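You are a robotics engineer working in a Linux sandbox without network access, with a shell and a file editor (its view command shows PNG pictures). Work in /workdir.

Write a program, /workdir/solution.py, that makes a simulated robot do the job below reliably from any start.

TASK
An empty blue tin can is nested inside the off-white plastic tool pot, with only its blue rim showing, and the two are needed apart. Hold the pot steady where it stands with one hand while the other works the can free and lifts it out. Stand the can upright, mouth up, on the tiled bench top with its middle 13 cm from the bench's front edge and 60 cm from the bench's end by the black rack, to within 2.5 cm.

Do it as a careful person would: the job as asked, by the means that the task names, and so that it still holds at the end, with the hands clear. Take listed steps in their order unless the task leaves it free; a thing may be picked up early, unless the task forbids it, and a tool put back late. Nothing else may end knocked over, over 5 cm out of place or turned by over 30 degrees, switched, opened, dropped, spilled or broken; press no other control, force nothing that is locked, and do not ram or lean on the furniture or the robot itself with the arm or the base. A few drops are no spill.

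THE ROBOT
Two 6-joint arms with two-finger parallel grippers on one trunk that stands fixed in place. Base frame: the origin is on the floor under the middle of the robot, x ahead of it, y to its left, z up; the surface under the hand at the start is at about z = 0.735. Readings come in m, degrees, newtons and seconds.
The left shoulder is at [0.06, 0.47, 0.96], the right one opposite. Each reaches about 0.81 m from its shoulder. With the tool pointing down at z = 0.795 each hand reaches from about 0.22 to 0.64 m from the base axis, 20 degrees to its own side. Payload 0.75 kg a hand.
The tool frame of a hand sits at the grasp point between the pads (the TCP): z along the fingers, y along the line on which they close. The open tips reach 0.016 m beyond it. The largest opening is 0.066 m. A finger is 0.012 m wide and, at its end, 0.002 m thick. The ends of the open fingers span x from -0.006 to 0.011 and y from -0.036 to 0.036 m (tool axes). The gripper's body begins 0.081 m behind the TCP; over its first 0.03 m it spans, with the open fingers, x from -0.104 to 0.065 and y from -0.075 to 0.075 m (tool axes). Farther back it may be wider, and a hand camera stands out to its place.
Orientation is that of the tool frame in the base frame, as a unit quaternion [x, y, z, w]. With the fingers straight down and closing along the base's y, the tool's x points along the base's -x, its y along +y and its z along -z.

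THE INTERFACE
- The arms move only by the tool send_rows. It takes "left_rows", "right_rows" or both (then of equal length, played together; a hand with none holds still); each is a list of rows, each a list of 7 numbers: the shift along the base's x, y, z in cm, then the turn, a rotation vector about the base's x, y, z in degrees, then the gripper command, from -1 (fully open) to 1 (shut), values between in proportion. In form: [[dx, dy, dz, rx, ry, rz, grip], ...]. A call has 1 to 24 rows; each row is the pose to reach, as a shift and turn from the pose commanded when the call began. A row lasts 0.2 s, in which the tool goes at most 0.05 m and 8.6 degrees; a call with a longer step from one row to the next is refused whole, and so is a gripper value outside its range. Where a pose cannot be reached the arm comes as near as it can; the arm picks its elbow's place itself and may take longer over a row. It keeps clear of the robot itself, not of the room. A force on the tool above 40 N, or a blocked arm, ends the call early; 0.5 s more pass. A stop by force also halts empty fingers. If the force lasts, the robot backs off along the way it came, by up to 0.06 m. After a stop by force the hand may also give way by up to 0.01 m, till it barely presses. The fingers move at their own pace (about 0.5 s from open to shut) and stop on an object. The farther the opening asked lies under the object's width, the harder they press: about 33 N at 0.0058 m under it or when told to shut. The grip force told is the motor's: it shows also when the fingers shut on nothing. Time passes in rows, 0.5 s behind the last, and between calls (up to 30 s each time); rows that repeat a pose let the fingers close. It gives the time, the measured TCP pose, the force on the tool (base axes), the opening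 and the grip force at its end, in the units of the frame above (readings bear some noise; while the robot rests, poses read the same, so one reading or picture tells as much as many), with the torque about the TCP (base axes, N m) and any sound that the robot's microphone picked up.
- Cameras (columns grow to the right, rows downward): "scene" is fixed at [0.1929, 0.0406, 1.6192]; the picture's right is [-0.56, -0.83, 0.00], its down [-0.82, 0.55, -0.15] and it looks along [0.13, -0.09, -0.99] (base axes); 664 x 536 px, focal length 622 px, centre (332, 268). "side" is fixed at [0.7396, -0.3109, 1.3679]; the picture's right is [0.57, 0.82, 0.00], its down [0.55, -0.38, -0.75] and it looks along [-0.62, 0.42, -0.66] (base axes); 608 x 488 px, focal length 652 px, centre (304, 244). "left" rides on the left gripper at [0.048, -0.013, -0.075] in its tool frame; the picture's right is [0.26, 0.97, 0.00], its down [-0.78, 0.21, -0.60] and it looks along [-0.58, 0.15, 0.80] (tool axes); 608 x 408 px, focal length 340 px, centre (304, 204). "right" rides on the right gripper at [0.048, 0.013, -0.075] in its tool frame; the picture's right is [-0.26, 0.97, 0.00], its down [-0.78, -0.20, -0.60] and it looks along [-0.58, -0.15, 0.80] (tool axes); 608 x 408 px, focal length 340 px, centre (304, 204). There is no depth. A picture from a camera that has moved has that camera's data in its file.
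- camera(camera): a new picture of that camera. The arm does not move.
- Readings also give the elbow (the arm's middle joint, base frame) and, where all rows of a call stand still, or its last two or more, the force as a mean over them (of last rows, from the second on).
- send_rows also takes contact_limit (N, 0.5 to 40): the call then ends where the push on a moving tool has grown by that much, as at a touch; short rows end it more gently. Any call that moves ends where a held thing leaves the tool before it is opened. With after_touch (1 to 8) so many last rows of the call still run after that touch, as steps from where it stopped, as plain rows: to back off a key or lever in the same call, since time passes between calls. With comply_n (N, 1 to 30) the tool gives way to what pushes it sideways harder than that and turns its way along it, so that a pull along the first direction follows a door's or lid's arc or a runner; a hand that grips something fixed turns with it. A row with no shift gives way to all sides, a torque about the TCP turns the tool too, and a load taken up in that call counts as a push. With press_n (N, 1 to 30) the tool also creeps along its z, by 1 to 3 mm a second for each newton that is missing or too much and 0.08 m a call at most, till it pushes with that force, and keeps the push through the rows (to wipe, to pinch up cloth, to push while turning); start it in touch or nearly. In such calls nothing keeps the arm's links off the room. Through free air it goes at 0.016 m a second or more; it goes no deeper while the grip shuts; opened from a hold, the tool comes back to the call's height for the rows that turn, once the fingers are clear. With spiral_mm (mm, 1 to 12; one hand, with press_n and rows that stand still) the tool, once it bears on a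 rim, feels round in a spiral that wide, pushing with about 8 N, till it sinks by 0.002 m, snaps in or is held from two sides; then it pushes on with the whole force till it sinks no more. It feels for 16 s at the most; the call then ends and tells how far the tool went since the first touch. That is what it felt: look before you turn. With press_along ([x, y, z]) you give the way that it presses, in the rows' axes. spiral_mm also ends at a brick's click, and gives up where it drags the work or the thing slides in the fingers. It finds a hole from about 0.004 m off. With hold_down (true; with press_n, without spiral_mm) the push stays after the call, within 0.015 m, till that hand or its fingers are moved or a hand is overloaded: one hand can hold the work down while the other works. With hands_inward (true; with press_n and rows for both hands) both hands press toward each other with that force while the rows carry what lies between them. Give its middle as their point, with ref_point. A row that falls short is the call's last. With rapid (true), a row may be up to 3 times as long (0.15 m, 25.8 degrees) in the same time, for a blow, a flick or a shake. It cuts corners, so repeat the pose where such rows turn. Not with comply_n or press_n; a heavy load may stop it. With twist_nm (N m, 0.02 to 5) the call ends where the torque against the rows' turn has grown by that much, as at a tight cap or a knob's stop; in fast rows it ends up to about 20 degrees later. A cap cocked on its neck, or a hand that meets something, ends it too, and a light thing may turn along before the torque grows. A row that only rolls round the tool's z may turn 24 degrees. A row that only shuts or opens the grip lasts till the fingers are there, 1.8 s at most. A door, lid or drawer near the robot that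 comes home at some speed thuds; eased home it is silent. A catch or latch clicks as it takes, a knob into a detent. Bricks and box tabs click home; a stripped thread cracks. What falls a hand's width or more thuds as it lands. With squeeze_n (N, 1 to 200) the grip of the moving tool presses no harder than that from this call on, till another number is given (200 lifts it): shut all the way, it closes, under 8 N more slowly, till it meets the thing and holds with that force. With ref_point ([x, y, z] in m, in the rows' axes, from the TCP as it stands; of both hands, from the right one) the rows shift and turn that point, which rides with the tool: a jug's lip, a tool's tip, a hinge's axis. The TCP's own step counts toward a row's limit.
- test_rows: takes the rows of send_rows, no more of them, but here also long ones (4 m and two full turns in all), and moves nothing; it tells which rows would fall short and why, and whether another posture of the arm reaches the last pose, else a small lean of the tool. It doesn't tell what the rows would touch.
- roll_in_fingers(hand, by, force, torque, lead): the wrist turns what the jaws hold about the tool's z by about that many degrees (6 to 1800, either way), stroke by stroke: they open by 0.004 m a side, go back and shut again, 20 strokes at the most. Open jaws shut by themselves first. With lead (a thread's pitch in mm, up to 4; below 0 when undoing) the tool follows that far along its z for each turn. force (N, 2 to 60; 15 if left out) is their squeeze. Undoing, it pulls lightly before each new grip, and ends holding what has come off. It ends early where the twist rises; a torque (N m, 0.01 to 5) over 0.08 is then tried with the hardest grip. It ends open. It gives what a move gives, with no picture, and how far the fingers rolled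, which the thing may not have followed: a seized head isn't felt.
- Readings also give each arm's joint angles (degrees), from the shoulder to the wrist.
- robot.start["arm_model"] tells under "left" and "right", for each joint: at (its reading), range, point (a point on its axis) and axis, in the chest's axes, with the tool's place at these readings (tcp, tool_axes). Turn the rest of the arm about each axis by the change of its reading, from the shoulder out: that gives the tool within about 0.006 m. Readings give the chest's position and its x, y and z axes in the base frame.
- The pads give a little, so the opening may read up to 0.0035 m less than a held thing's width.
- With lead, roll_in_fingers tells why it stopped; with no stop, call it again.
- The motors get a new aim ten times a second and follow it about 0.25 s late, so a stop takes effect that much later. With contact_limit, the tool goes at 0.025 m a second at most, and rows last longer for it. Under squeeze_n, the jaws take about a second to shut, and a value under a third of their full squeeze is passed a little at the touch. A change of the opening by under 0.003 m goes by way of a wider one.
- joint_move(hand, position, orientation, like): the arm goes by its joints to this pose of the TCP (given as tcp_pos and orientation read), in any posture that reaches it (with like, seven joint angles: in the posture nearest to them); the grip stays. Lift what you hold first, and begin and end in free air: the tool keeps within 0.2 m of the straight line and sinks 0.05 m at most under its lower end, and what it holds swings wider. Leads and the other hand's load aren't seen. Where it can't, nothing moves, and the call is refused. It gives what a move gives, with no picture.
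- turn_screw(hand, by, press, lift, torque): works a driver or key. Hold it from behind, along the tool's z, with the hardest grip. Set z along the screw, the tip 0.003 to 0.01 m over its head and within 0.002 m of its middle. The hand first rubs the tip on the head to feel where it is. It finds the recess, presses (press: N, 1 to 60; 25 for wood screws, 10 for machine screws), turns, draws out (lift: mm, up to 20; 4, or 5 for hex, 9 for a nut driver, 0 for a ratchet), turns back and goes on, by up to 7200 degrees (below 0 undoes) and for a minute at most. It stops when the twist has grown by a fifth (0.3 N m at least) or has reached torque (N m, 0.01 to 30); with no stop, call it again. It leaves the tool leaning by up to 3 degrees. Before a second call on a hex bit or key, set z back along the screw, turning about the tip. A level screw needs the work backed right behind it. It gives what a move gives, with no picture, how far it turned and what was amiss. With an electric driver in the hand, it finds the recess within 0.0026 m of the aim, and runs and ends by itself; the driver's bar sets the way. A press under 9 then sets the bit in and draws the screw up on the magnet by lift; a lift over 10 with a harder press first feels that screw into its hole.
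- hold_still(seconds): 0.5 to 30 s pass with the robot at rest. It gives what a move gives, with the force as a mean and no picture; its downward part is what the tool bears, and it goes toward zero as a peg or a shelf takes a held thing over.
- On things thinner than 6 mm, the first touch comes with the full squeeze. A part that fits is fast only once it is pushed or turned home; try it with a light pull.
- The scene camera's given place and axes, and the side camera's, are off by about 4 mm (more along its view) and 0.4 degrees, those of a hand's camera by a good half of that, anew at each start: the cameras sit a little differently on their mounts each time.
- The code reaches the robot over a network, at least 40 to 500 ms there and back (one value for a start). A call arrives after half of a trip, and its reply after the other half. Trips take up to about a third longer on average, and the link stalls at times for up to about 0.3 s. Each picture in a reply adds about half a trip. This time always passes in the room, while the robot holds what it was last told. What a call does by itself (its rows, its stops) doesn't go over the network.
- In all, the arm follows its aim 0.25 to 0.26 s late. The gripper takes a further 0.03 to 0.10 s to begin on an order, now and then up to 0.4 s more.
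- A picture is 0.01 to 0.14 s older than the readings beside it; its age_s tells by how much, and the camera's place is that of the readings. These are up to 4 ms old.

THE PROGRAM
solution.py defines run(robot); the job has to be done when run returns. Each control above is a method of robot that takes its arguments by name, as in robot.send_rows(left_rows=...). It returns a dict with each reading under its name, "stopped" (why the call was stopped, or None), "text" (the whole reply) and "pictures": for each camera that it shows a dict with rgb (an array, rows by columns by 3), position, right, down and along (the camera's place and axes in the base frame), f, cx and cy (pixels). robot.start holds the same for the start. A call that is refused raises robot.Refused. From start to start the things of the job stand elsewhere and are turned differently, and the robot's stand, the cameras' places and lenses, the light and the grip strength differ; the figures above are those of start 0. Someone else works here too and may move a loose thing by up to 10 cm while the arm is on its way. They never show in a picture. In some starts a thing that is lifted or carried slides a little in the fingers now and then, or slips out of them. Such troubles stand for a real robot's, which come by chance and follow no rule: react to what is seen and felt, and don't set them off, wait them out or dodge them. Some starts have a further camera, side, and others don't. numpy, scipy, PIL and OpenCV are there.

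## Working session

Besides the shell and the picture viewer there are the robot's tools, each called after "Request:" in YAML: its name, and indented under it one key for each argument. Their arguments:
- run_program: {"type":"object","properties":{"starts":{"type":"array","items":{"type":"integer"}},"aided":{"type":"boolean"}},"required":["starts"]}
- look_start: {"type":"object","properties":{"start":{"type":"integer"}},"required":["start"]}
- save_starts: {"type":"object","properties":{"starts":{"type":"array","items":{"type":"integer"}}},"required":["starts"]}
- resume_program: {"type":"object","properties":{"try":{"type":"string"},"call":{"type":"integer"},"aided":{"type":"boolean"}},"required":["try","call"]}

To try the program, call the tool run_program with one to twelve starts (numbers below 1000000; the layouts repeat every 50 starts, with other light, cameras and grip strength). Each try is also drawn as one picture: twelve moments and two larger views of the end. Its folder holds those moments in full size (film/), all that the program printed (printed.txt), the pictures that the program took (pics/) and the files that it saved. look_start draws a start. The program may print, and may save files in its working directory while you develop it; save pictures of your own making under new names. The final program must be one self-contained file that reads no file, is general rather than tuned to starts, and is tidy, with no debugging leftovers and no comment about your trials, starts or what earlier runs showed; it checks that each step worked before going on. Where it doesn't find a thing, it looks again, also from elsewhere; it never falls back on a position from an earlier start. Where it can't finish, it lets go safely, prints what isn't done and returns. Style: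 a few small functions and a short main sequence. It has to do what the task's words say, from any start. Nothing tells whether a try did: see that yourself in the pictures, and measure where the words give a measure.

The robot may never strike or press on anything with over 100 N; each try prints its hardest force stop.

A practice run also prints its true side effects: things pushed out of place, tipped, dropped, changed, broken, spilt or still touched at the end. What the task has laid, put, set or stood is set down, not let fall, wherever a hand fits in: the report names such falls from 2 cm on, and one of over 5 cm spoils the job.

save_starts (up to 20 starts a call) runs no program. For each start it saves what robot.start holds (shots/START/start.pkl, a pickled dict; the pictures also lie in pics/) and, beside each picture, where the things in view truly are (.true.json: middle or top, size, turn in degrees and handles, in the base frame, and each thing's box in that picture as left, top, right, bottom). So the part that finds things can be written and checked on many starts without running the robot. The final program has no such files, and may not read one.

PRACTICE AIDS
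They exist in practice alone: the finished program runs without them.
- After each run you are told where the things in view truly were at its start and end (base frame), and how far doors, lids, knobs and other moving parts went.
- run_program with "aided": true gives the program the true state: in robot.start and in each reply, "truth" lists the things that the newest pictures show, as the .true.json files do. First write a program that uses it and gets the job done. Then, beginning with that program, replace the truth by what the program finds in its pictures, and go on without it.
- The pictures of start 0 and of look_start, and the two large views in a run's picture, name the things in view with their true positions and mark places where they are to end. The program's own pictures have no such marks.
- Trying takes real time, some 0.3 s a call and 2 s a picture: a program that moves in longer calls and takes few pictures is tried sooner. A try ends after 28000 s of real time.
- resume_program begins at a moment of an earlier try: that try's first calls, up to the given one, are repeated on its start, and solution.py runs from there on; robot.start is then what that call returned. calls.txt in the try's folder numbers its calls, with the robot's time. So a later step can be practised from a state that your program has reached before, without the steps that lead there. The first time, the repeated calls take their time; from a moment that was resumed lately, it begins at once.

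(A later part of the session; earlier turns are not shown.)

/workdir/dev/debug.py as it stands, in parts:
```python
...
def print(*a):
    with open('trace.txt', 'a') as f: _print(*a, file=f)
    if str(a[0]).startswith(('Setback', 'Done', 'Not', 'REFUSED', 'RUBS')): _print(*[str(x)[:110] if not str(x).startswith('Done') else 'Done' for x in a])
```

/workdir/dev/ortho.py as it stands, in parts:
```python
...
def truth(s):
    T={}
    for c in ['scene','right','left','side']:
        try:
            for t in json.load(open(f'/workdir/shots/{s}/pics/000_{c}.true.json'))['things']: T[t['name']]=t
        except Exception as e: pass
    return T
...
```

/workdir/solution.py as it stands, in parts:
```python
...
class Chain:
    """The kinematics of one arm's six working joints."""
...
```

View /workdir/dev/sheet050a.png

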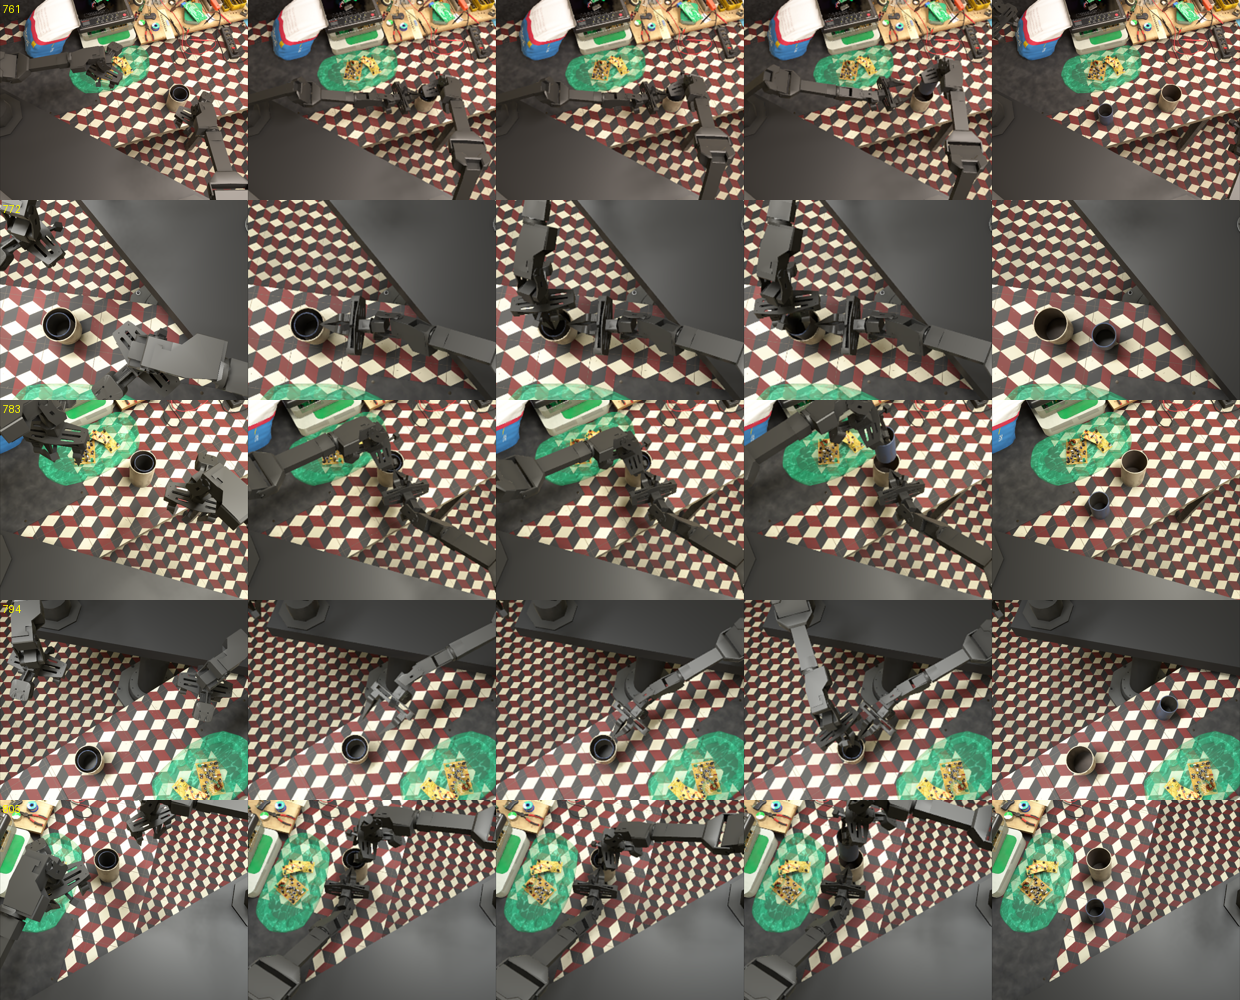

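View /workdir/dev/sheet050b.png

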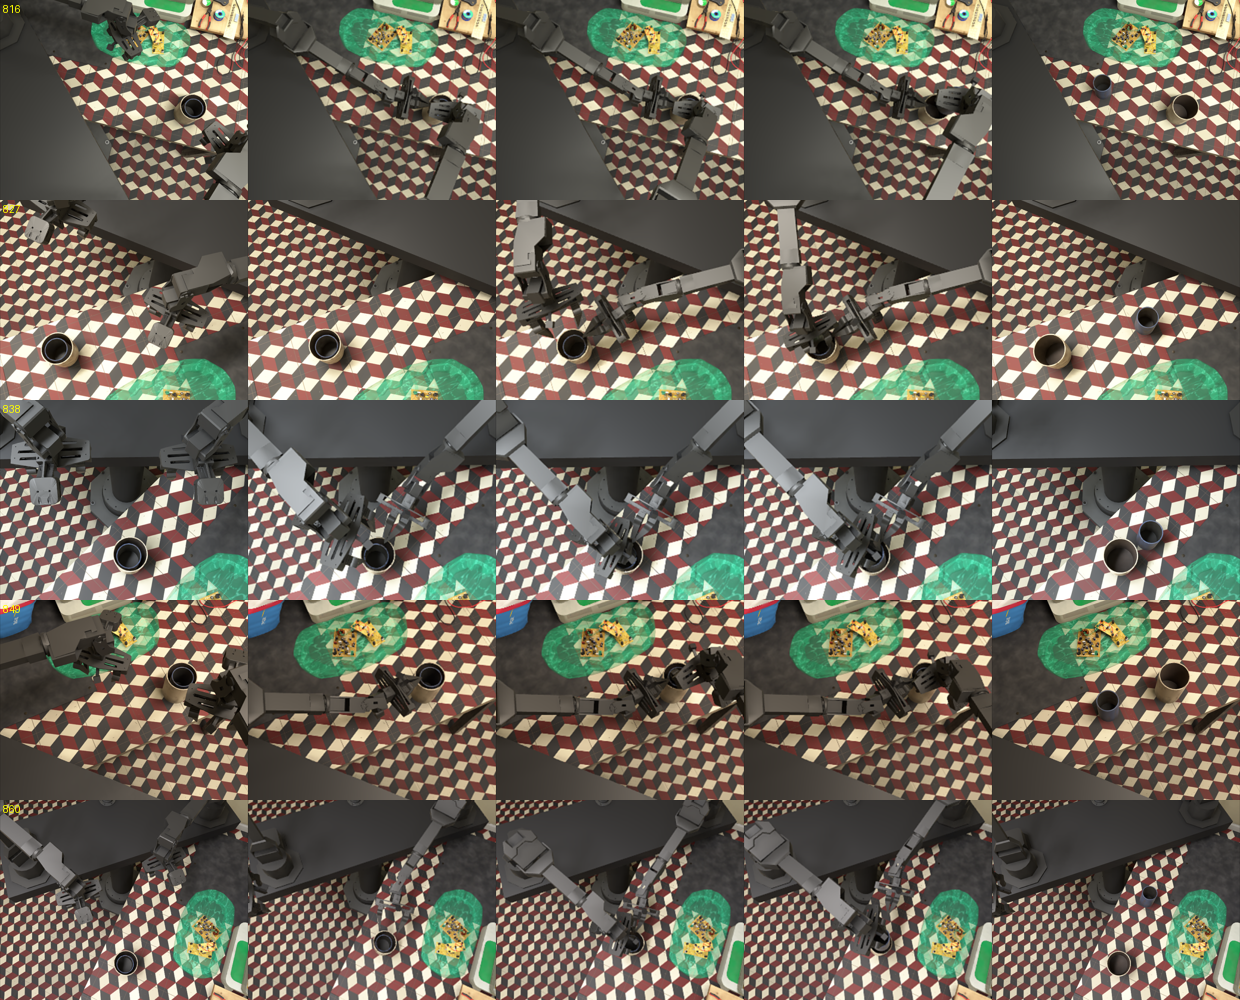

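```bash
cd /workdir && sed -n 1,400p solution.py
```

```text
"""Lifts the blue can out of the off-white pot and stands it at its place on the tiled bench.

The tile pattern is the common frame: it gives the bench's edges and corrects the pose of each hand's camera.
One hand presses the pot down by its rim; the other spreads its fingers inside the can and lifts it out.
Lengths are in metres and angles in radians.
"""
import itertools
from collections import namedtuple
from types import SimpleNamespace

import cv2
import numpy as np
from scipy import ndimage, optimize
from scipy.spatial.transform import Rotation

UP = np.array([0.0, 0.0, 1.0])
BENCH_Z = 0.735
FROM_FRONT, FROM_END = 0.13, 0.60  # the can's place, from the bench's edges
ORIGIN = np.array([0.45, 0.0, 0.0])  # of the bench's coordinates; any point ahead of the robot serves
TILE_STEPS = np.array([[0.08, 0.0], [0.04, 0.072]])  # the shifts under which the pattern repeats
TILE_CELLS = np.array([[1 / 0.04, 0.0], [1 / 0.08, 1 / 0.048]])  # from bench coordinates to tile counts

OPEN = 0.066
HOLDING_REACH = 0.815  # from a shoulder to the farthest pot that its hand can hold
EASY_STRETCH = 0.562  # from a shoulder to its wrist, with the elbow still well bent
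CARRY_HEIGHT = 0.16  # of the can's foot over the bench while it passes the pot
HANGING_SLANT = 0.06  # of a vessel on the leaning fingers
# Per joint, how far its aim must lead to make up for gravity and for friction; each arm refines this as it moves.
SAG_AND_PLAY = np.radians([[0, -1.55, -0.37, 0, 0.1, 0], [0.15, 1.2, 0.48, 0.1, 0.22, 0.05]]).T
# The left hand's poses for finding the bench's end: along and into the bench from the shoulder, swing and lean.
LOOKOUTS = ((0.46, -0.03, -0.45, 0.4), (0.42, 0.05, -0.35, 0.25), (0.38, 0.11, -0.25, 0.17),
            (0.32, 0.14, -0.25, 0.17), (0.26, 0.14, -0.35, 0.17), (0.3, 0.05, -0.55, 0.17))

Vessel = namedtuple("Vessel", "name radius top grip_depth")
POT = Vessel("pot", 0.0435, BENCH_Z + 0.125, 0.022)
CAN = Vessel("can", 0.031, BENCH_Z + 0.11, 0.007)


class Setback(Exception):
    """A step did not work."""


def require(condition, trouble):
    if not condition:
        raise Setback(trouble)


def heading(angle):
    return np.array([np.cos(angle), np.sin(angle), 0.0])


def bearing(vector):
    return np.arctan2(vector[1], vector[0])


def apart(a, b):
    return np.linalg.norm((a - b)[:2])


def turn(vector):
    return Rotation.from_rotvec(vector).as_matrix()


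def rotvec(matrix):
    return Rotation.from_matrix(matrix).as_rotvec()


def grid(middle, reach, step):
    sides = [np.arange(-round(r / step), round(r / step) + 1) * step for r in reach]
    return middle + np.stack(np.meshgrid(*sides), -1).reshape(-1, len(reach))


def climb(score, start, steps):
    options = {"initial_simplex": start + np.vstack([np.zeros(len(start)), np.diag(steps)]), "fatol": 1e-3}
    found = optimize.minimize(lambda x: -score(x), start, method="Nelder-Mead", options=options)
    return found.x, -found.fun


def thin(items, count):
    return items[np.random.default_rng(0).permutation(len(items))[:count]]


# Seeing


class View:
    """A picture with its camera's pose."""

    def __init__(self, picture):
        self.rgb = cv2.GaussianBlur(np.asarray(picture["rgb"], np.float32), (0, 0), 0.8)
        self.shade = np.log(self.rgb.mean(-1) + 20)
        self.place = np.array(picture["position"], float)
        self.axes = turn(rotvec(np.column_stack([picture[axis] for axis in ("right", "down", "along")])))
        self.focal, self.centre = picture["f"], np.array([picture["cx"], picture["cy"]]) - 0.5
        self.registered = False

    def shade_at(self, points):
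        local = (points - self.place) @ self.axes
        pixels = self.centre + self.focal * local[..., :2] / np.maximum(local[..., 2:], 1e-3)
        return ndimage.map_coordinates(self.shade, np.moveaxis(pixels[..., ::-1], -1, 0), order=1, cval=np.nan)

    def on_bench(self, pixels, change=np.zeros(6)):
        """Where the pixels meet the bench plane, with the camera turned and shifted by change."""
        rays = np.c_[(pixels - self.centre) / self.focal, np.ones(len(pixels))] @ (turn(change[:3]) @ self.axes).T
        place = self.place + change[3:]
        return place + rays * (BENCH_Z - place[2]) / np.minimum(rays[:, 2:], -1e-3)

    def is_near(self, points):
        return np.linalg.norm(points - self.place, axis=1) < 1

    def red_pixels(self):
        """The pixels of red tiles, and those on their sharp outlines."""
        r, g, b = np.moveaxis(self.rgb, -1, 0)
        redness = (r - 2 * g + b) / (r + g + b + 30)
        red = ndimage.binary_opening((redness > 0.11) & (r > 1.25 * b))
        outline = red & ~ndimage.binary_erosion(red, border_value=1) & (ndimage.minimum_filter(redness, 5) < 0.05)
        return [np.argwhere(mask)[:, ::-1].astype(float) for mask in (red, outline)]


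class Bench:
    """The bench's tile pattern: its direction, its offset and where it stops at the front."""

    def __init__(self, yaw, *offset):
        self.yaw, self.offset, self.front = yaw, np.array(offset), -np.inf
        self.axes = np.array([heading(yaw), heading(yaw + np.pi / 2)])

    def flat(self, points):
        """Distances along and into the bench."""
        return (points - ORIGIN) @ self.axes.T

    def point(self, along, into, height):
        return ORIGIN + np.array([along, into]) @ self.axes + height * UP

    def behind_front(self, points, margin=0.0):
        return self.flat(points)[:, 1] > self.front + margin

    def cells(self, points):
        return (self.flat(points) - self.offset) @ TILE_CELLS.T

    def on_red(self, points):
        return np.floor(self.cells(points)).sum(-1) % 3 == 0

    def likeness(self, points):
        """A smooth score that peaks when the points lie on red tiles."""
        s, t = (self.cells(points).T - 0.5) * (2 * np.pi / 3)
        return np.mean(np.cos(s + t) + np.cos(2 * s - t) + np.cos(2 * t - s))

    def outline_gap(self, points):
        """How far, in tiles, each point lies outside the nearest red tile."""
        cells = self.cells(points)[:, None]
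        corners = np.floor(cells) + grid(0, (1, 1), 1)
        return np.where(corners.sum(-1) % 3 == 0, np.abs(cells - corners - 0.5).max(-1) - 0.5, 9).min(1)


def pattern_stop(distances, matches):
    """The least distance down to which the red pixels go on matching the pattern."""
    order = np.argsort(-distances)
    gains = np.cumsum(matches[order] - 0.75)
    return distances[order][np.argmax(gains > gains.max() - 5)]


def rough_bench(faces):
    """The direction and offset of the pattern that best explains these red points."""
    few, offsets = thin(faces, 1500), grid(0, (0.4, 0.4), 0.2) @ TILE_STEPS

    def likeness(guess):
        return Bench(*guess).likeness(few)

    sectors = np.radians(np.arange(-180, 0, 2)).reshape(6, -1)
    guesses = [max(([yaw, *offset] for yaw in yaws for offset in offsets), key=likeness) for yaws in sectors]
    fits = [climb(likeness, guess, [0.01, 0.005, 0.005])[0] for guess in guesses]
    return max(fits, key=lambda fit: Bench(*fit).on_red(faces).mean())


def fit_bench(view):
    """The bench as a fixed camera shows it, or None."""
    faces, outlines = view.red_pixels()
    if len(faces) < 2000:
        return None
    faces, outlines = view.on_bench(faces), view.on_bench(thin(outlines, 6000))
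    fit = rough_bench(faces)
    for _ in range(3):
        bench = Bench(*fit)
        bench.front = pattern_stop(bench.flat(faces)[:, 1], bench.on_red(faces))
        inside = outlines[bench.behind_front(outlines, 0.005)]
        fit = optimize.least_squares(lambda guess: Bench(*guess).outline_gap(inside), fit,
                                     loss="cauchy", f_scale=0.05, x_scale=0.01).x
    matches = bench.on_red(faces[bench.behind_front(faces)])
    return bench if len(matches) > 2000 and matches.mean() > 0.8 else None


def register(view, bench, doubt):
    """Corrects a hand camera's pose, uncertain by doubt (turn, shift), by the tiles; tells whether they matched."""
    faces, outlines = view.red_pixels()
    scale = np.repeat(doubt, 3)

    def usable(pixels, change):
        points = view.on_bench(pixels, change * scale)
        return pixels[bench.behind_front(points, 0.01) & view.is_near(points)]

    def coarse(change):
        return 0.015 * change @ change - bench.likeness(view.on_bench(few, change * scale))

    def fine(change):
        gaps = bench.outline_gap(view.on_bench(edges, change * scale))
        return 0.005 * change @ change + np.log1p((gaps / 0.04) ** 2).mean()

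    few = thin(usable(faces, np.zeros(6)), 800)
    if len(few) < 800:
        return False
    guesses = sorted(grid(0, (2.4, 2.4, 2.4, 0, 0, 0), 0.6), key=coarse)[:20]
    change = min((optimize.minimize(coarse, guess) for guess in guesses), key=lambda found: found.fun).x
    repeats = grid(0, (2, 2), 1) @ TILE_STEPS @ bench.axes / doubt[1]
    for _ in range(2):
        change[3:] = min(change[3:] + repeats, key=np.linalg.norm)
        edges = thin(usable(outlines, change), 2000)
        change = optimize.minimize(fine, change, tol=1e-3).x
    matches = bench.on_red(view.on_bench(usable(faces, change), change * scale))
    if len(matches) < 800 or matches.mean() < 0.8 or np.abs(change).max() > 4:
        return False
    view.place, view.axes = view.place + (change * scale)[3:], turn((change * scale)[:3]) @ view.axes
    return True


def fit_end(view, bench):
    """How far along the bench the tiles in view stop toward the rack, or None if too few show."""
    points = view.on_bench(view.red_pixels()[0])
    points = points[bench.behind_front(points) & view.is_near(points)]
    along, matches = bench.flat(points)[:, 0], bench.on_red(points)
    for near in np.arange(along.min(), along.max(), 0.01):
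        strip = matches[np.abs(along - near) < 0.02]
        if len(strip) > 120 and strip.mean() > 0.85:
            return pattern_stop(along[along < near + 0.03], matches[along < near + 0.03])
    return None


def mouth_score(view, middles, radius, band, count):
    """How clearly a light rim round a dark mouth shows at these places, up to 1."""
    spokes = np.array([heading(a) for a in np.arange(count) * 2 * np.pi / count])
    rim, inside = (view.shade_at(middles[..., None, :] + r * spokes) for r in (radius + band, radius - band))
    return np.nan_to_num(np.tanh(2 * (rim - inside))).mean(-1)


def find_mouth(view, radius, near, reach, rise=0.0, least_score=0.55):
    """The middle of a level round mouth within reach of near and rise of its height, or None."""

    def refine(start, band):
        def score(middle):  # a wider or narrower mouth would fit as well, at a wrong height
            return mouth_score(view, middle, radius, band, 180) - (abs(middle[2] - near[2]) > rise + 0.005)

        return climb(score, start, [0.001, 0.001, rise / 10])

    tried = grid(near, (reach, reach, rise), 0.003)
    likeliest = tried[np.argsort(mouth_score(view, tried, radius, 0.0018, 24))[-12:]]
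    middle, score = max((refine(start, 0.0013) for start in likeliest), key=lambda found: found[1])
    pixel = np.linalg.norm(middle - view.place) / view.focal
    return refine(middle, 1.2 * pixel)[0] if score > least_score else None


def fingers_from_middle(view, middle, azimuth):
    """How far short of a dark mouth's middle the light wedge of the shut fingers ends in the picture."""
    ahead = heading(azimuth)
    points = middle + grid([-0.023, 0.0], (0.012, 0.012), 0.0005) @ [ahead, np.cross(UP, ahead)]
    flanks = points[:, None] - [r * heading(azimuth + a) for a in (-0.96, 0.96) for r in np.arange(1, 9) / 1000]
    contrast = view.shade_at(flanks - 0.0012 * ahead) - view.shade_at(flanks + 0.0012 * ahead)
    return (middle - points[np.nan_to_num(np.tanh(6 * contrast)).mean(1).argmax()]) @ ahead


# Moving


def hand_axes(azimuth, lean):
    """Tool axes that lean from straight down toward azimuth, with the camera on the upper side."""
    z = np.sin(lean) * heading(azimuth) - np.cos(lean) * UP
    y = heading(azimuth - np.pi / 2)
    return np.column_stack([np.cross(y, z), y, z])


class Chain:
    """The kinematics of one arm's six working joints."""

    def __init__(self, model, chest):
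        self.real = np.ptp(model["range"], axis=1) > 0
        self.rest, self.limits = np.radians(model["at"])[self.real], np.radians(model["range"])[self.real].T
        self.limits += np.radians([[5, 5, 28, 5, 5, 5], [-5, -3, -5, -5, -5, -5]])
        self.pivots, self.hinges = (model["point"] + chest)[self.real], np.array(model["axis"])[self.real]
        self.rest_place, self.rest_axes = model["tcp"] + chest, turn(rotvec(np.transpose(model["tool_axes"])))
        self.shoulder, self.hand_length = self.pivots[1], np.linalg.norm(self.rest_place - self.pivots[4])

    def forward(self, joints):
        spin, slide = np.eye(3), np.zeros(3)
        for pivot, step in zip(self.pivots, turn(self.hinges * (joints - self.rest)[:, None])):
            spin, slide = spin @ step, slide + spin @ (pivot - step @ pivot)
        return spin @ self.rest_place + slide, spin @ self.rest_axes

    def miss(self, joints, place, axes):
        at, facing = self.forward(joints)
        return np.r_[at - place, 0.04 * rotvec(facing @ axes.T)]

    def solve(self, place, axes, seed, bounded=True):
        """The joints nearest to a pose; beyond reach the place comes before the orientation."""
        bounds = self.limits if bounded else (-np.inf, np.inf)
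        return optimize.least_squares(self.miss, np.clip(seed, *bounds), bounds=bounds, args=(place, axes),
                                      gtol=1e-9, max_nfev=40).x

    def posture(self, place, axes):
        """The joints for a pose with the wrist least rolled."""
        waist = self.hinges[0, 2] * bearing(place - self.shoulder)
        seeds = ([waist, 0.5, 1.4, first, 0.6, last] for first in (-1.8, 0, 1.8) for last in (-1.8, 1.8))
        found = [self.solve(place, axes, seed) for seed in seeds]
        return min(found, key=lambda q: np.linalg.norm(self.miss(q, place, axes)) + 1e-4 * np.abs(q[3:]).max())


class Arm(Chain):
    """One arm. It learns how far each joint's aim must lead, and where its camera shows it to be."""

    def __init__(self, robot, name):
        super().__init__(robot.start["arm_model"][name], np.array(robot.start["chest position"]))
        self.robot, self.name, self.reply = robot, name, robot.start
        self.side = 1 if name == "left" else -1
        self.aim, self.grip = self.joints() + SAG_AND_PLAY[:, 0], -1.0
        self.sag_and_play, self.doubt = SAG_AND_PLAY.copy(), np.tile(np.eye(2), (6, 1, 1))
        self.shift, self.twist = np.zeros(3), np.eye(3)  # from the pose that is read to the true one
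        self.bench = self.load = self.view = None

    def reading(self, key):
        return np.array(self.reply[f"{self.name}_{key}"])

    def read_pose(self):
        return self.reading("tcp_pos"), Rotation.from_quat(self.reading("orientation")).as_matrix()

    def pose(self):
        place, axes = self.read_pose()
        return place + self.shift, self.twist @ axes

    def joints(self):
        return self.solve(*self.read_pose(), np.radians(self.reading("joint angles"))[self.real], bounded=False)

    def stretch(self, place, axes):
        """The distance from the shoulder to the wrist that a pose needs."""
        return np.linalg.norm(place - self.shift - self.hand_length * self.twist.T @ axes[:, 2] - self.shoulder)

    def stopped(self):
        """Whether the last call was cut short. Only at long reach may mere joint friction read as a great force."""
        if self.reply["stopped"]:
            self.aim = self.joints() + self.sag_and_play[:, 0]
            self.doubt += np.diag([1.0, 0.0])
            require(self.stretch(*self.pose()) > 0.54, f"the {self.name} arm was stopped: {self.reply['stopped']}")
        return bool(self.reply["stopped"])

    def tries(self):
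        yield from range(6)
        raise Setback(f"the {self.name} arm is stopped again and again")

    def jump(self, place, axes):
        """Goes through free air by the joints; where the robot plans no way, by even steps of all joints."""
        aim = self.posture(place, axes) + SAG_AND_PLAY[:, 0]
        place, axes = self.forward(aim)
        like = np.zeros(len(self.real))
        like[self.real] = np.degrees(aim)
        self.shift, self.twist = np.zeros(3), np.eye(3)
        self.doubt += np.diag([1.0, 0.25])
        for _ in self.tries():
            try:
                self.reply = self.robot.joint_move(hand=self.name, position=place.tolist(), like=like.tolist(),
                                                   orientation=Rotation.from_matrix(axes).as_quat().tolist())
            except self.robot.Refused:
                if self.send(np.linspace(self.aim, aim, 48)):
                    return
            else:
                self.aim = aim
                if not self.stopped():
                    return

    def send(self, aims):
        """Plays joint aims as rows; tells whether they all ran."""
        for first in range(0, len(aims), 24):
            start, facing = self.forward(self.aim)
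            rows = [np.r_[100 * (place - start), np.degrees(rotvec(axes @ facing.T)), self.grip].tolist()
                    for place, axes in map(self.forward, aims[first:first + 24])]
            self.reply = self.robot.send_rows(**{f"{self.name}_rows": rows})
            self.aim = aims[first + len(rows) - 1]
            if self.stopped():
                return False
        return True

    def set_gap(self, gap):
        self.grip = 1 - 2 * gap / OPEN
        for _ in self.tries():
            if self.send([self.aim]):
                return

    def plan(self, place, axes, step):
        """The aims for a straight line, and the way each joint last turns; a joint turning back takes up its play."""
        held = joints = self.joints()
        start, facing = self.forward(joints)
        shift, swing = place - self.pose()[0], rotvec(self.twist.T @ axes @ facing.T)
        count = int(max(np.linalg.norm(shift) / step, np.linalg.norm(swing) / 0.05)) + 1
        aims, way, lead = [self.aim], np.zeros(6), self.aim - joints
        for share in np.arange(1, count + 1) / count:
```

```bash
cd /workdir && sed -n 400,692p solution.py
```

```text
        for share in np.arange(1, count + 1) / count:
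            joints = self.solve(start + share * shift, turn(share * swing) @ facing, joints)
            moving = np.abs(joints - held) > [0.001, 0.001, 0.001, 0.006, 0.004, 0.01]
            way = np.where(moving, np.sign(joints - held), way)
            lead = np.where(moving, self.sag_and_play[:, 0] + way * self.sag_and_play[:, 1], lead)
            slack = np.abs(held + lead - aims[-1]).max()
            if slack > 0.015:
                aims.extend(np.linspace(aims[-1], held + lead, int(slack / 0.04) + 2)[1:])
            held = np.where(moving, joints, held)
            aims.append(held + lead)
        return aims[1:] + aims[-1:] * 2, way

    def move(self, place, axes, step=0.015, free=True):
        distance = np.linalg.norm(place - self.pose()[0])
        for _ in self.tries():
            aims, way = self.plan(place, axes, step)
            if self.send(aims):
                return self.learn(way * free, distance)

    def learn(self, way, distance):
        """A Kalman step on the sag and play of each joint that turned freely."""
        surprise = self.aim - self.joints() - self.sag_and_play[:, 0] - way * self.sag_and_play[:, 1]
        self.doubt += np.diag([4.0, 1.0]) * (distance + 0.005)
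        for joint in np.flatnonzero(way * (np.abs(surprise) < 0.035)):
            weights, doubt = np.array([1, way[joint]]), self.doubt[joint]
            gain = doubt @ weights / (weights @ doubt @ weights + 0.005)
            self.sag_and_play[joint] += gain * surprise[joint]
            doubt -= np.outer(gain, weights @ doubt)
        least, most = SAG_AND_PLAY * [1, 0.3] - [0.02, 0], SAG_AND_PLAY * [1, 2] + [0.02, 0.003]
        self.sag_and_play = np.clip(self.sag_and_play, least, most)

    def settle(self, place, axes, step=0.015, within=0.005):
        """Moves and corrects until the hand is at its place; an error in height counts half."""
        for _ in range(4):
            self.move(place, axes, step)
            error = np.linalg.norm((self.pose()[0] - place) * [1, 1, 0.5])
            if error < within:
                return
        require(error < within + 0.005, f"the {self.name} hand cannot get to its place")

    def bear_down(self, place, axes, above):
        """Lowers the hand from above place by small steps, until what lies under it holds it back."""
        heights = [np.inf, self.pose()[0][2]]
        for aim in place + np.outer(np.arange(above, -0.03, -0.004), UP):
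            self.move(aim, axes, step=0.003, free=False)
            heights.append(self.pose()[0][2])
            has_sunk = heights[1] - heights[-1] > 0.004  # until then the joints' friction alone may hold it
            if np.ptp(heights[-3:]) < 0.0025 and heights[-1] - aim[2] > (0.0065 if has_sunk else 0.016):
                return
        raise Setback(f"the {self.name} hand met nothing")

    def look(self):
        """A picture from the hand; where the tiles show, they correct the hand's pose."""
        view = View(self.robot.camera(camera=self.name)["pictures"][self.name])
        tcp, axes = self.read_pose()[0], view.axes
        offset = view.place - tcp
        view.place, view.axes = tcp + self.shift + self.twist @ offset, self.twist @ axes
        view.registered = register(view, self.bench, (0.025, 0.006) if self.shift.any() else (0.06, 0.012))
        if view.registered:
            self.twist = view.axes @ axes.T
            self.shift = view.place - self.twist @ offset - tcp
        return view

    def find(self, vessel, near, reach):
        """Where the hand's camera shows a vessel's mouth; if it has been moved, the step must be planned anew."""
        self.view = self.look()
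        middle = find_mouth(self.view, vessel.radius, near, reach, rise=0.012)
        require(middle is not None, f"the {self.name} hand does not see the {vessel.name}")
        require(apart(middle, near) < 0.025 or not self.view.registered, f"the {vessel.name} has been moved")
        return middle

    def park(self):
        """Draws the empty hand up from its work, opens it and takes it out of the cameras' way."""
        place, axes = self.pose()
        home = self.shoulder + [0.28, 0.0, 0.13]
        if place[2] < POT.top + 0.08 or self.grip > -1:
            self.move(place + 0.012 * UP, axes, step=0.006)
            self.move(place + 0.06 * (UP - axes[:, 2]), axes)
        if self.grip > -1:
            self.set_gap(OPEN)
        if np.linalg.norm(place - home) > 0.03:
            self.jump(home, hand_axes(-self.side * np.pi / 2, 0.0))


class Load:
    """A vessel that hangs on fingers spread inside its mouth. It is steered by the middle of its foot."""

    def __init__(self, arm, vessel, mouth, azimuth, lean):
        place, axes = arm.pose()
        self.arm, self.vessel, self.azimuth, self.lean = arm, vessel, azimuth, lean
        self.offset, self.gap = axes.T @ (mouth - place), arm.reading("finger_gap")
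        self.body = axes.T @ (HANGING_SLANT * heading(azimuth) - UP) * (vessel.top - BENCH_Z)

    def held(self):
        return self.arm.reading("finger_gap") < OPEN - 0.003

    def hang(self):
        """The foot in tool axes; the tapered fingers part further as the vessel slides down them."""
        return self.offset + self.body + [0, 0, self.arm.reading("finger_gap") - self.gap]

    def foot(self):
        place, axes = self.arm.pose()
        return place + axes @ self.hang()

    def look(self):
        """Corrects by a picture where the hand is and how the vessel hangs; the fingers hide part of its rim."""
        view = self.arm.look()
        axes = self.arm.pose()[1]
        expected = self.foot() - axes @ self.body
        mouth = find_mouth(view, self.vessel.radius, expected, 0.012, rise=0.009, least_score=0.42)
        if mouth is not None:
            self.offset += axes.T @ ((mouth - expected) * [1, 1, 0])

    def hand_pose(self, foot):
        """The hand's pose for this place of the foot; it leans more where the elbow would get too straight."""
        for lean in self.lean + np.radians(np.arange(0, 20, 0.25)):
            axes = hand_axes(self.azimuth, lean)
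            if self.arm.stretch(foot - axes @ self.hang(), axes) < EASY_STRETCH:
                break
        return foot - axes @ self.hang(), axes

    def centred(self, foot, share):
        """The place for the foot that keeps this lowest share of the slanting vessel centred over foot."""
        return foot + self.hand_pose(foot)[1] @ self.body * [share / 2, share / 2, 0]

    def carry(self, foot, step=0.012, within=0.008):
        self.arm.settle(*self.hand_pose(foot), step, within)
        require(self.held(), f"the {self.vessel.name} slipped off the fingers")

    def set_down(self, foot, above=0.012):
        self.arm.bear_down(*self.hand_pose(foot), above)
        self.let_go()

    def let_go(self):
        self.arm.set_gap(0.01)
        self.arm.load = None
        self.arm.park()


# The steps of the job


def fixed_views(robot):
    for name in ("scene", "side"):
        if name in robot.start["pictures"]:
            yield View(robot.camera(camera=name)["pictures"][name])


def find_bench(robot):
    for view in itertools.chain(fixed_views(robot), fixed_views(robot)):
        bench = fit_bench(view)
        if bench:
            return bench
    raise Setback("the bench was not found")


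def find_goal(left):
    """Pans along the bench toward the rack, so that its end shows in several pictures, and measures off the goal."""
    bench, ends = left.bench, []
    for along, into, swing, lean in LOOKOUTS:
        go = left.move if left.shift.any() else left.jump
        go(left.shoulder + np.array([along, into]) @ bench.axes + 0.2 * UP, hand_axes(bench.yaw + swing, lean))
        view = left.look()
        end = fit_end(view, bench) if view.registered else None
        if end is not None:
            ends.append(end)
    left.park()
    agreed = [end for end in ends if sum(abs(end - other) < 0.012 for other in ends) > 1]
    require(agreed, "the bench's end was not found")
    end = np.median([end for end in agreed if end < min(agreed) + 0.02])
    return bench.point(end + FROM_END, bench.front + FROM_FRONT, CAN.top)


def locate(right, goal, vessel):
    """The middle of a standing vessel's mouth, from the fixed cameras or else from the right hand."""
    along, into = right.bench.axes

    def hand_views():
        for distance in (0.1, 0.3, 0.0):
            lookout = goal + distance * along - 0.08 * into + 0.22 * UP
            right.jump(lookout, hand_axes(bearing(lookout - right.shoulder) + 0.35, 0.6))
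            view = right.look()
            right.park()
            yield view

    near = np.r_[(goal + 0.18 * along)[:2], vessel.top]
    for view in itertools.chain(fixed_views(right.robot), hand_views()):
        middle = find_mouth(view, vessel.radius, near, 0.33)
        if middle is not None:
            return middle
    raise Setback(f"the {vessel.name} is not to be seen standing")


def on_bench(place):
    return np.r_[place[:2], BENCH_Z]


def press_rim(arm, pot, place, axes):
    """Presses on the rim, anew until the fingers are seen to lie safely on it yet clear of the can's way."""
    azimuth = bearing(axes[:, 2])
    for allowed in (0.002, 0.002, 0.003, 0.005):
        arm.settle(place + 0.008 * UP, axes, within=0.002)
        arm.bear_down(place, axes, above=0.0)
        pot = arm.find(POT, pot, 0.015)
        short = fingers_from_middle(arm.view, pot, azimuth) - 0.022
        if abs(short) <= allowed:
            return pot
        place = arm.pose()[0] + short * heading(azimuth)
        arm.move(arm.pose()[0] + 0.012 * UP, axes, step=0.006)
    raise Setback("the fingers do not come to lie well on the pot's rim")


def hold_pot(arm, pot):
    """Presses the pot down with the shut fingers on the near side of its rim; returns where it stands."""
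    straight = bearing(pot - arm.shoulder)
    azimuth = straight + np.copysign(np.radians(15), arm.bench.yaw - straight)
    axes = hand_axes(azimuth, np.radians(69))
    offset = -0.039 * heading(azimuth) - axes @ [-0.004, 0.0, 0.016]
    arm.jump(pot + offset - 0.03 * heading(azimuth) + 0.11 * UP, axes)
    pot = arm.find(POT, pot, 0.1)
    for height in (0.045, 0.022):
        arm.settle(pot + offset + height * UP, axes)
        pot = arm.find(POT, pot, 0.02)
    arm.set_gap(0.0)
    return press_rim(arm, pot, pot + offset, axes)


def grip_pose(vessel, mouth, azimuth, lean, above=0.0):
    """The pose in which the leaning, tapered fingers bear evenly on the rim, or one above it on the way in."""
    axes = hand_axes(azimuth, lean)
    forward = 0.4 * vessel.radius * np.tan(lean) - 0.25 * above
    return mouth + forward * heading(azimuth) + vessel.grip_depth * axes[:, 2] + above * UP, axes


def reach_over(arm, vessel, mouth):
    """Brings the hand over a vessel, as steeply as it reaches, for so it holds best; returns mouth, azimuth, lean."""
    azimuth = bearing(mouth - arm.shoulder) - arm.side * np.radians(20)
    for lean in np.radians(np.arange(23, 38)):
        if arm.stretch(*grip_pose(vessel, mouth, azimuth, lean)) < EASY_STRETCH + 0.013:
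            break
    arm.jump(*grip_pose(vessel, mouth, azimuth, lean, above=0.13))
    mouth = arm.find(vessel, mouth, 0.1)
    arm.settle(*grip_pose(vessel, mouth, azimuth, lean, above=0.06 + vessel.grip_depth), within=0.008)
    return arm.find(vessel, mouth, 0.02), azimuth, lean


def spread_inside(arm, vessel, mouth, azimuth, lean):
    """Puts the shut fingers into a vessel's mouth and spreads them."""
    place, axes = grip_pose(vessel, mouth, azimuth, lean)
    arm.set_gap(0.005)
    arm.settle(*grip_pose(vessel, mouth, azimuth, lean, above=0.024 + vessel.grip_depth), step=0.008, within=0.003)
    arm.move(place, axes, step=0.006, free=False)
    require(arm.pose()[0][2] < place[2] + 0.007, f"the fingers do not get into the {vessel.name}")
    arm.set_gap(OPEN)
    arm.load = Load(arm, vessel, mouth + (arm.pose()[0] - place) * [1, 1, 0], azimuth, lean)
    require(0.012 < arm.load.gap < 0.056, f"the fingers have no good hold of the {vessel.name}")
    arm.load.look()
    return arm.load


def take_nested(arm, can):
    """Grips the can a little toward the pot's middle, to spare the pot's rim; returns the load and the pot."""
    can, azimuth, lean = reach_over(arm, CAN, can)
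    pot = arm.find(POT, np.r_[can[:2], POT.top], 0.015)
    across = heading(azimuth + np.pi / 2)
    return spread_inside(arm, CAN, can + 0.6 * ((pot - can) @ across) * across, azimuth, lean), pot


def stand(load, spot):
    """Looks how the load hangs low over the spot and sets it down there."""
    load.look()
    load.carry(on_bench(spot) + 0.016 * UP, within=0.004)
    load.set_down(on_bench(spot))


def slide_pot(load, pot, slide):
    """Slides the pot over the bench by the can inside it."""
    for place in (pot, pot + slide + 0.009 * heading(bearing(slide)), pot + slide):
        load.carry(load.centred(on_bench(place) + 0.014 * UP, 1.0), step=0.006, within=0.004)
    load.set_down(load.foot() - 0.01 * UP, above=0.006)


def work_free(load, pot, holder):
    """Lifts the can out of the pot, keeping it away from the holding fingers, and more so where it rubs on them."""
    away = heading(bearing(holder.pose()[1][:, 2]))
    foot = on_bench(pot) + 0.005 * away + 0.003 * heading(load.azimuth)
    for height, share_inside in ((0.018, 1.0), (0.045, 0.75), (0.075, 0.5), (CARRY_HEIGHT, 0.0)):
        drift = np.linalg.norm(load.arm.reply[f"{holder.name}_tcp_pos"] - holder.reading("tcp_pos"))
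        require(drift < 0.006, "the holding fingers slid off the pot")
        for _ in range(4):
            load.arm.move(*load.hand_pose(load.centred(foot + height * UP, share_inside)), step=0.008)
            lag = BENCH_Z + height - load.foot()[2]
            if lag < 0.015:
```

```bash
cd /workdir && ls; ls shots | head -70 | tr '\n' ' '; cat dev/final.sh dev/build.sh; cat dev/lay.py; ls dev | tail -n +80 | tr '\n' ' '; cat NOTES* notes* 2>/dev/null | head -100
```

```text
__pycache__
dev
pics
runs
shots
solution.py
start0
0 1 10 109 11 12 13 14 15 16 17 18 19 2 20 21 22 23 24 25 26 27 28 29 3 30 31 32 33 34 35 36 37 38 39 4 40 41 42 43 44 45 46 47 48 49 5 50 51 52 53 59 6 7 8 9 cd /workdir && cat dev/p1.py dev/p2.py dev/p3.py | grep -v '#DBG' > solution.py && python3 -c "import solution" && echo final built
cd /workdir && cat dev/p1.py dev/p2.py dev/p3.py dev/debug.py > solution.py && python3 -c "import ast;ast.parse(open('solution.py').read())" && python3 -c "import solution" && echo built
import sys; sys.path.insert(0,'dev')
import numpy as np, json, glob
from ortho import truth
from mosaic import frame
for s in range(50):
    t={x['name']:x for x in truth(s)} if not isinstance(truth(s),dict) else truth(s)
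    o,u,n=frame(s)
    o=np.array(o)[:2];u=np.array(u)[:2];n=np.array(n)[:2]
    p=np.array(t['white tool pot']['centre'])[:2]; g=o+0.2*u+0.115*n
    L=np.array([.06,.47]);R=np.array([.06,-.47])
    b=lambda v: np.degrees(np.arctan2(v[1],v[0]))
    print(s,'pot',p.round(3),'un %.3f %.3f'%((p-o)@u,(p-o)@n),'goal',g.round(3),'dL %.3f dRpot %.3f dRgoal %.3f dLgoal %.3f'%tuple(map(np.linalg.norm,(p-L,p-R,g-R,g-L))),'pot-goal %.3f dir %.0f  bearingR(goal) %.0f bearingL(pot) %.0f'%(np.linalg.norm(p-g),b(p-g),b(g-R),b(p-L)))
t2.py t20.py t21.py t3.py t4.py t5.py t6.py t7.py t8.py t9.py tips.py tips2.py tmp.png v021 v027 v028 v036 v041 v044 v047 v049 vis.py 
```

```bash
cd /workdir && python3 - <<'E'
import sys; sys.path.insert(0,'dev')
import numpy as np, pickle
from ortho import truth
import solution as S
st=pickle.load(open('shots/0/start.pkl','rb'))
m=st['arm_model']['left']
for k,v in m.items(): print(k, np.round(np.array(v),4).tolist())
ch={n:S.Chain(st['arm_model'][n],np.array(st['chest position'])) for n in('left','right')}
c=ch['left']; print('shoulder',c.shoulder,'hand',c.hand_length,'pivots',c.pivots.round(4))
P=c.pivots
print('upper',np.linalg.norm(P[2]-P[1]),'fore',np.linalg.norm(P[4]-P[2]),'limits',np.degrees(c.limits).round(0))
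rows=[]
for s in range(50):
    t=truth(s); t={x['name']:x for x in t} if not isinstance(t,dict) else t
    p=np.array(t['white tool pot']['centre'])
    d=sorted(np.linalg.norm((p-ch[n].shoulder)[:2]) for n in ch)
    rows.append((d[1],d[0],s,p.round(3)))
for r in sorted(rows,key=lambda r:-r[0]): print('%.3f %.3f'%r[:2],r[2],r[3])
E
```

```text
at [54.04, 27.68, 0.0, 55.98, 0.14, 97.12, 53.94]
range [[-175.0, 175.0], [-104.0, 70.0], [0.0, 0.0], [2.0, 178.0], [-175.0, 175.0], [-105.0, 126.0], [-175.0, 175.0]]
point [[0.06, 0.47, -0.0481], [0.06, 0.47, 0.0], [0.06, 0.47, 0.0], [0.1728, 0.3145, 0.238], [0.2895, 0.1536, 0.2601], [0.3479, 0.0732, 0.2711], [0.3469, 0.0742, 0.1664]]
axis [[0.0, 0.0, -1.0], [0.8094, 0.5872, 0.0], [0.0, 0.0, 0.0], [0.8094, 0.5872, 0.0], [-0.5836, 0.8045, -0.1103], [0.8096, 0.587, -0.0024], [0.0099, -0.0097, 0.9999]]Traceback (most recent call last):
    return bound(*args, **kwds)
numpy._core._exceptions._UFuncOutputCastingError: Cannot cast ufunc 'multiply' output from dtype('float64') to dtype('bool') with casting rule 'same_kind'

During handling of the above exception, another exception occurred:

Traceback (most recent call last):
  File "<stdin>", line 7, in <module>
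numpy._core._exceptions._UFuncOutputCastingError: Cannot cast ufunc 'multiply' output from dtype('float64') to dtype('bool') with casting rule 'same_kind'
```

```bash
cd /workdir && python3 - <<'E'
import sys; sys.path.insert(0,'dev')
import numpy as np, pickle
from ortho import truth
import solution as S
st=pickle.load(open('shots/0/start.pkl','rb'))
m=st['arm_model']['left']
print(m.keys())
ch={n:S.Chain(st['arm_model'][n],np.array(st['chest position'])) for n in('left','right')}
c=ch['left']; print('shoulder',c.shoulder,'hand',c.hand_length,'pivots',c.pivots.round(4))
P=c.pivots
print('upper',np.linalg.norm(P[2]-P[1]),'fore',np.linalg.norm(P[4]-P[2]),'limits',np.degrees(c.limits).round(0))
rows=[]
for s in range(50):
    t=truth(s); t={x['name']:x for x in t} if not isinstance(t,dict) else t
    p=np.array(t['white tool pot']['centre'])
    d=sorted(np.linalg.norm((p-ch[n].shoulder)[:2]) for n in ch)
    rows.append((d[1],d[0],s,p.round(3)))
for r in sorted(rows,key=lambda r:-r[0]): print('%.3f %.3f'%r[:2],r[2],r[3])
E
```

```text
dict_keys(['at', 'range', 'point', 'axis', 'slides', 'tcp', 'tool_axes'])
shoulder [0.0601 0.47   0.9601] hand 0.199718076297565 pivots [[0.0601 0.47   0.912 ]
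 [0.0601 0.47   0.9601]
 [0.1729 0.3145 1.1981]
 [0.2896 0.1536 1.2202]
 [0.348  0.0732 1.2312]
 [0.347  0.0742 1.1265]]
upper 0.30585632247838196 fore 0.2999688483826279 limits [[-170.  -99.   30. -170. -100. -170.]
 [ 170.   67.  173.  170.  121.  170.]]
0.917 0.631 32 [ 0.646 -0.235  0.798]
0.913 0.629 45 [ 0.643 -0.233  0.798]
0.901 0.624 9 [ 0.634 -0.224  0.798]
0.882 0.618 10 [ 0.621 -0.211  0.798]
0.868 0.662 44 [ 0.649 -0.168  0.798]
0.858 0.610 27 [ 0.604 -0.194  0.798]
0.856 0.609 6 [ 0.602 -0.192  0.798]
0.821 0.549 11 [ 0.537 -0.198  0.798]
0.817 0.648 3 [ 0.613 -0.132  0.798]
0.815 0.548 16 [ 0.533 -0.194  0.798]
0.810 0.646 7 [ 0.608 -0.127  0.798]
0.805 0.595 15 [ 0.566 -0.156  0.798]
0.802 0.645 28 [ 0.602 -0.121  0.798]
0.801 0.544 2 [ 0.523 -0.184  0.798]
0.792 0.593 36 [ 0.557 -0.147  0.798]
0.789 0.642 4 [ 0.593 -0.112  0.798]
0.780 0.540 26 [ 0.508 -0.169  0.798]
0.778 0.590 42 [ 0.547 -0.137  0.798]
0.763 0.587 34 [ 0.536 -0.126  0.798]
0.758 0.587 47 [ 0.533 -0.123  0.798]
0.758 0.587 49 [ 0.533 -0.123  0.798]
0.737 0.533 43 [ 0.477 -0.138  0.798]
0.727 0.583 21 [ 0.511 -0.1    0.798]
0.721 0.625 23 [ 0.539 -0.069  0.798]
0.720 0.668 29 [ 0.57  -0.038  0.798]
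0.714 0.632 41 [ 0.54  -0.059  0.798]
0.705 0.530 14 [ 0.454 -0.115  0.798]
0.705 0.621 33 [0.526 0.059 0.798]
0.701 0.530 22 [ 0.451 -0.112  0.798]
0.698 0.670 35 [0.557 0.02  0.798]
0.694 0.530 40 [ 0.446 -0.107  0.798]
0.691 0.580 24 [ 0.485 -0.075  0.798]
0.689 0.581 17 [ 0.484 -0.073  0.798]
0.683 0.530 0 [ 0.438 -0.099  0.798]
0.678 0.566 13 [ 0.464 -0.074  0.798]
0.676 0.580 5 [ 0.474 -0.064  0.798]
0.675 0.620 39 [0.505 0.038 0.798]
0.675 0.582 31 [ 0.475 -0.062  0.798]
0.674 0.591 37 [ 0.482 -0.056  0.798]
0.670 0.648 18 [ 0.522 -0.016  0.798]
0.670 0.653 8 [ 0.525 -0.012  0.798]
0.644 0.531 12 [ 0.41  -0.071  0.798]
0.642 0.580 20 [ 0.45  -0.04   0.798]
0.634 0.631 38 [ 0.483 -0.002  0.798]
0.632 0.532 30 [ 0.401 -0.062  0.798]
0.631 0.548 19 [ 0.414 -0.052  0.798]
0.627 0.575 1 [ 0.434 -0.033  0.798]
0.618 0.582 25 [ 0.433 -0.023  0.798]
0.605 0.464 46 [ 0.312 -0.08   0.798]
0.605 0.464 48 [ 0.312 -0.08   0.798]
```

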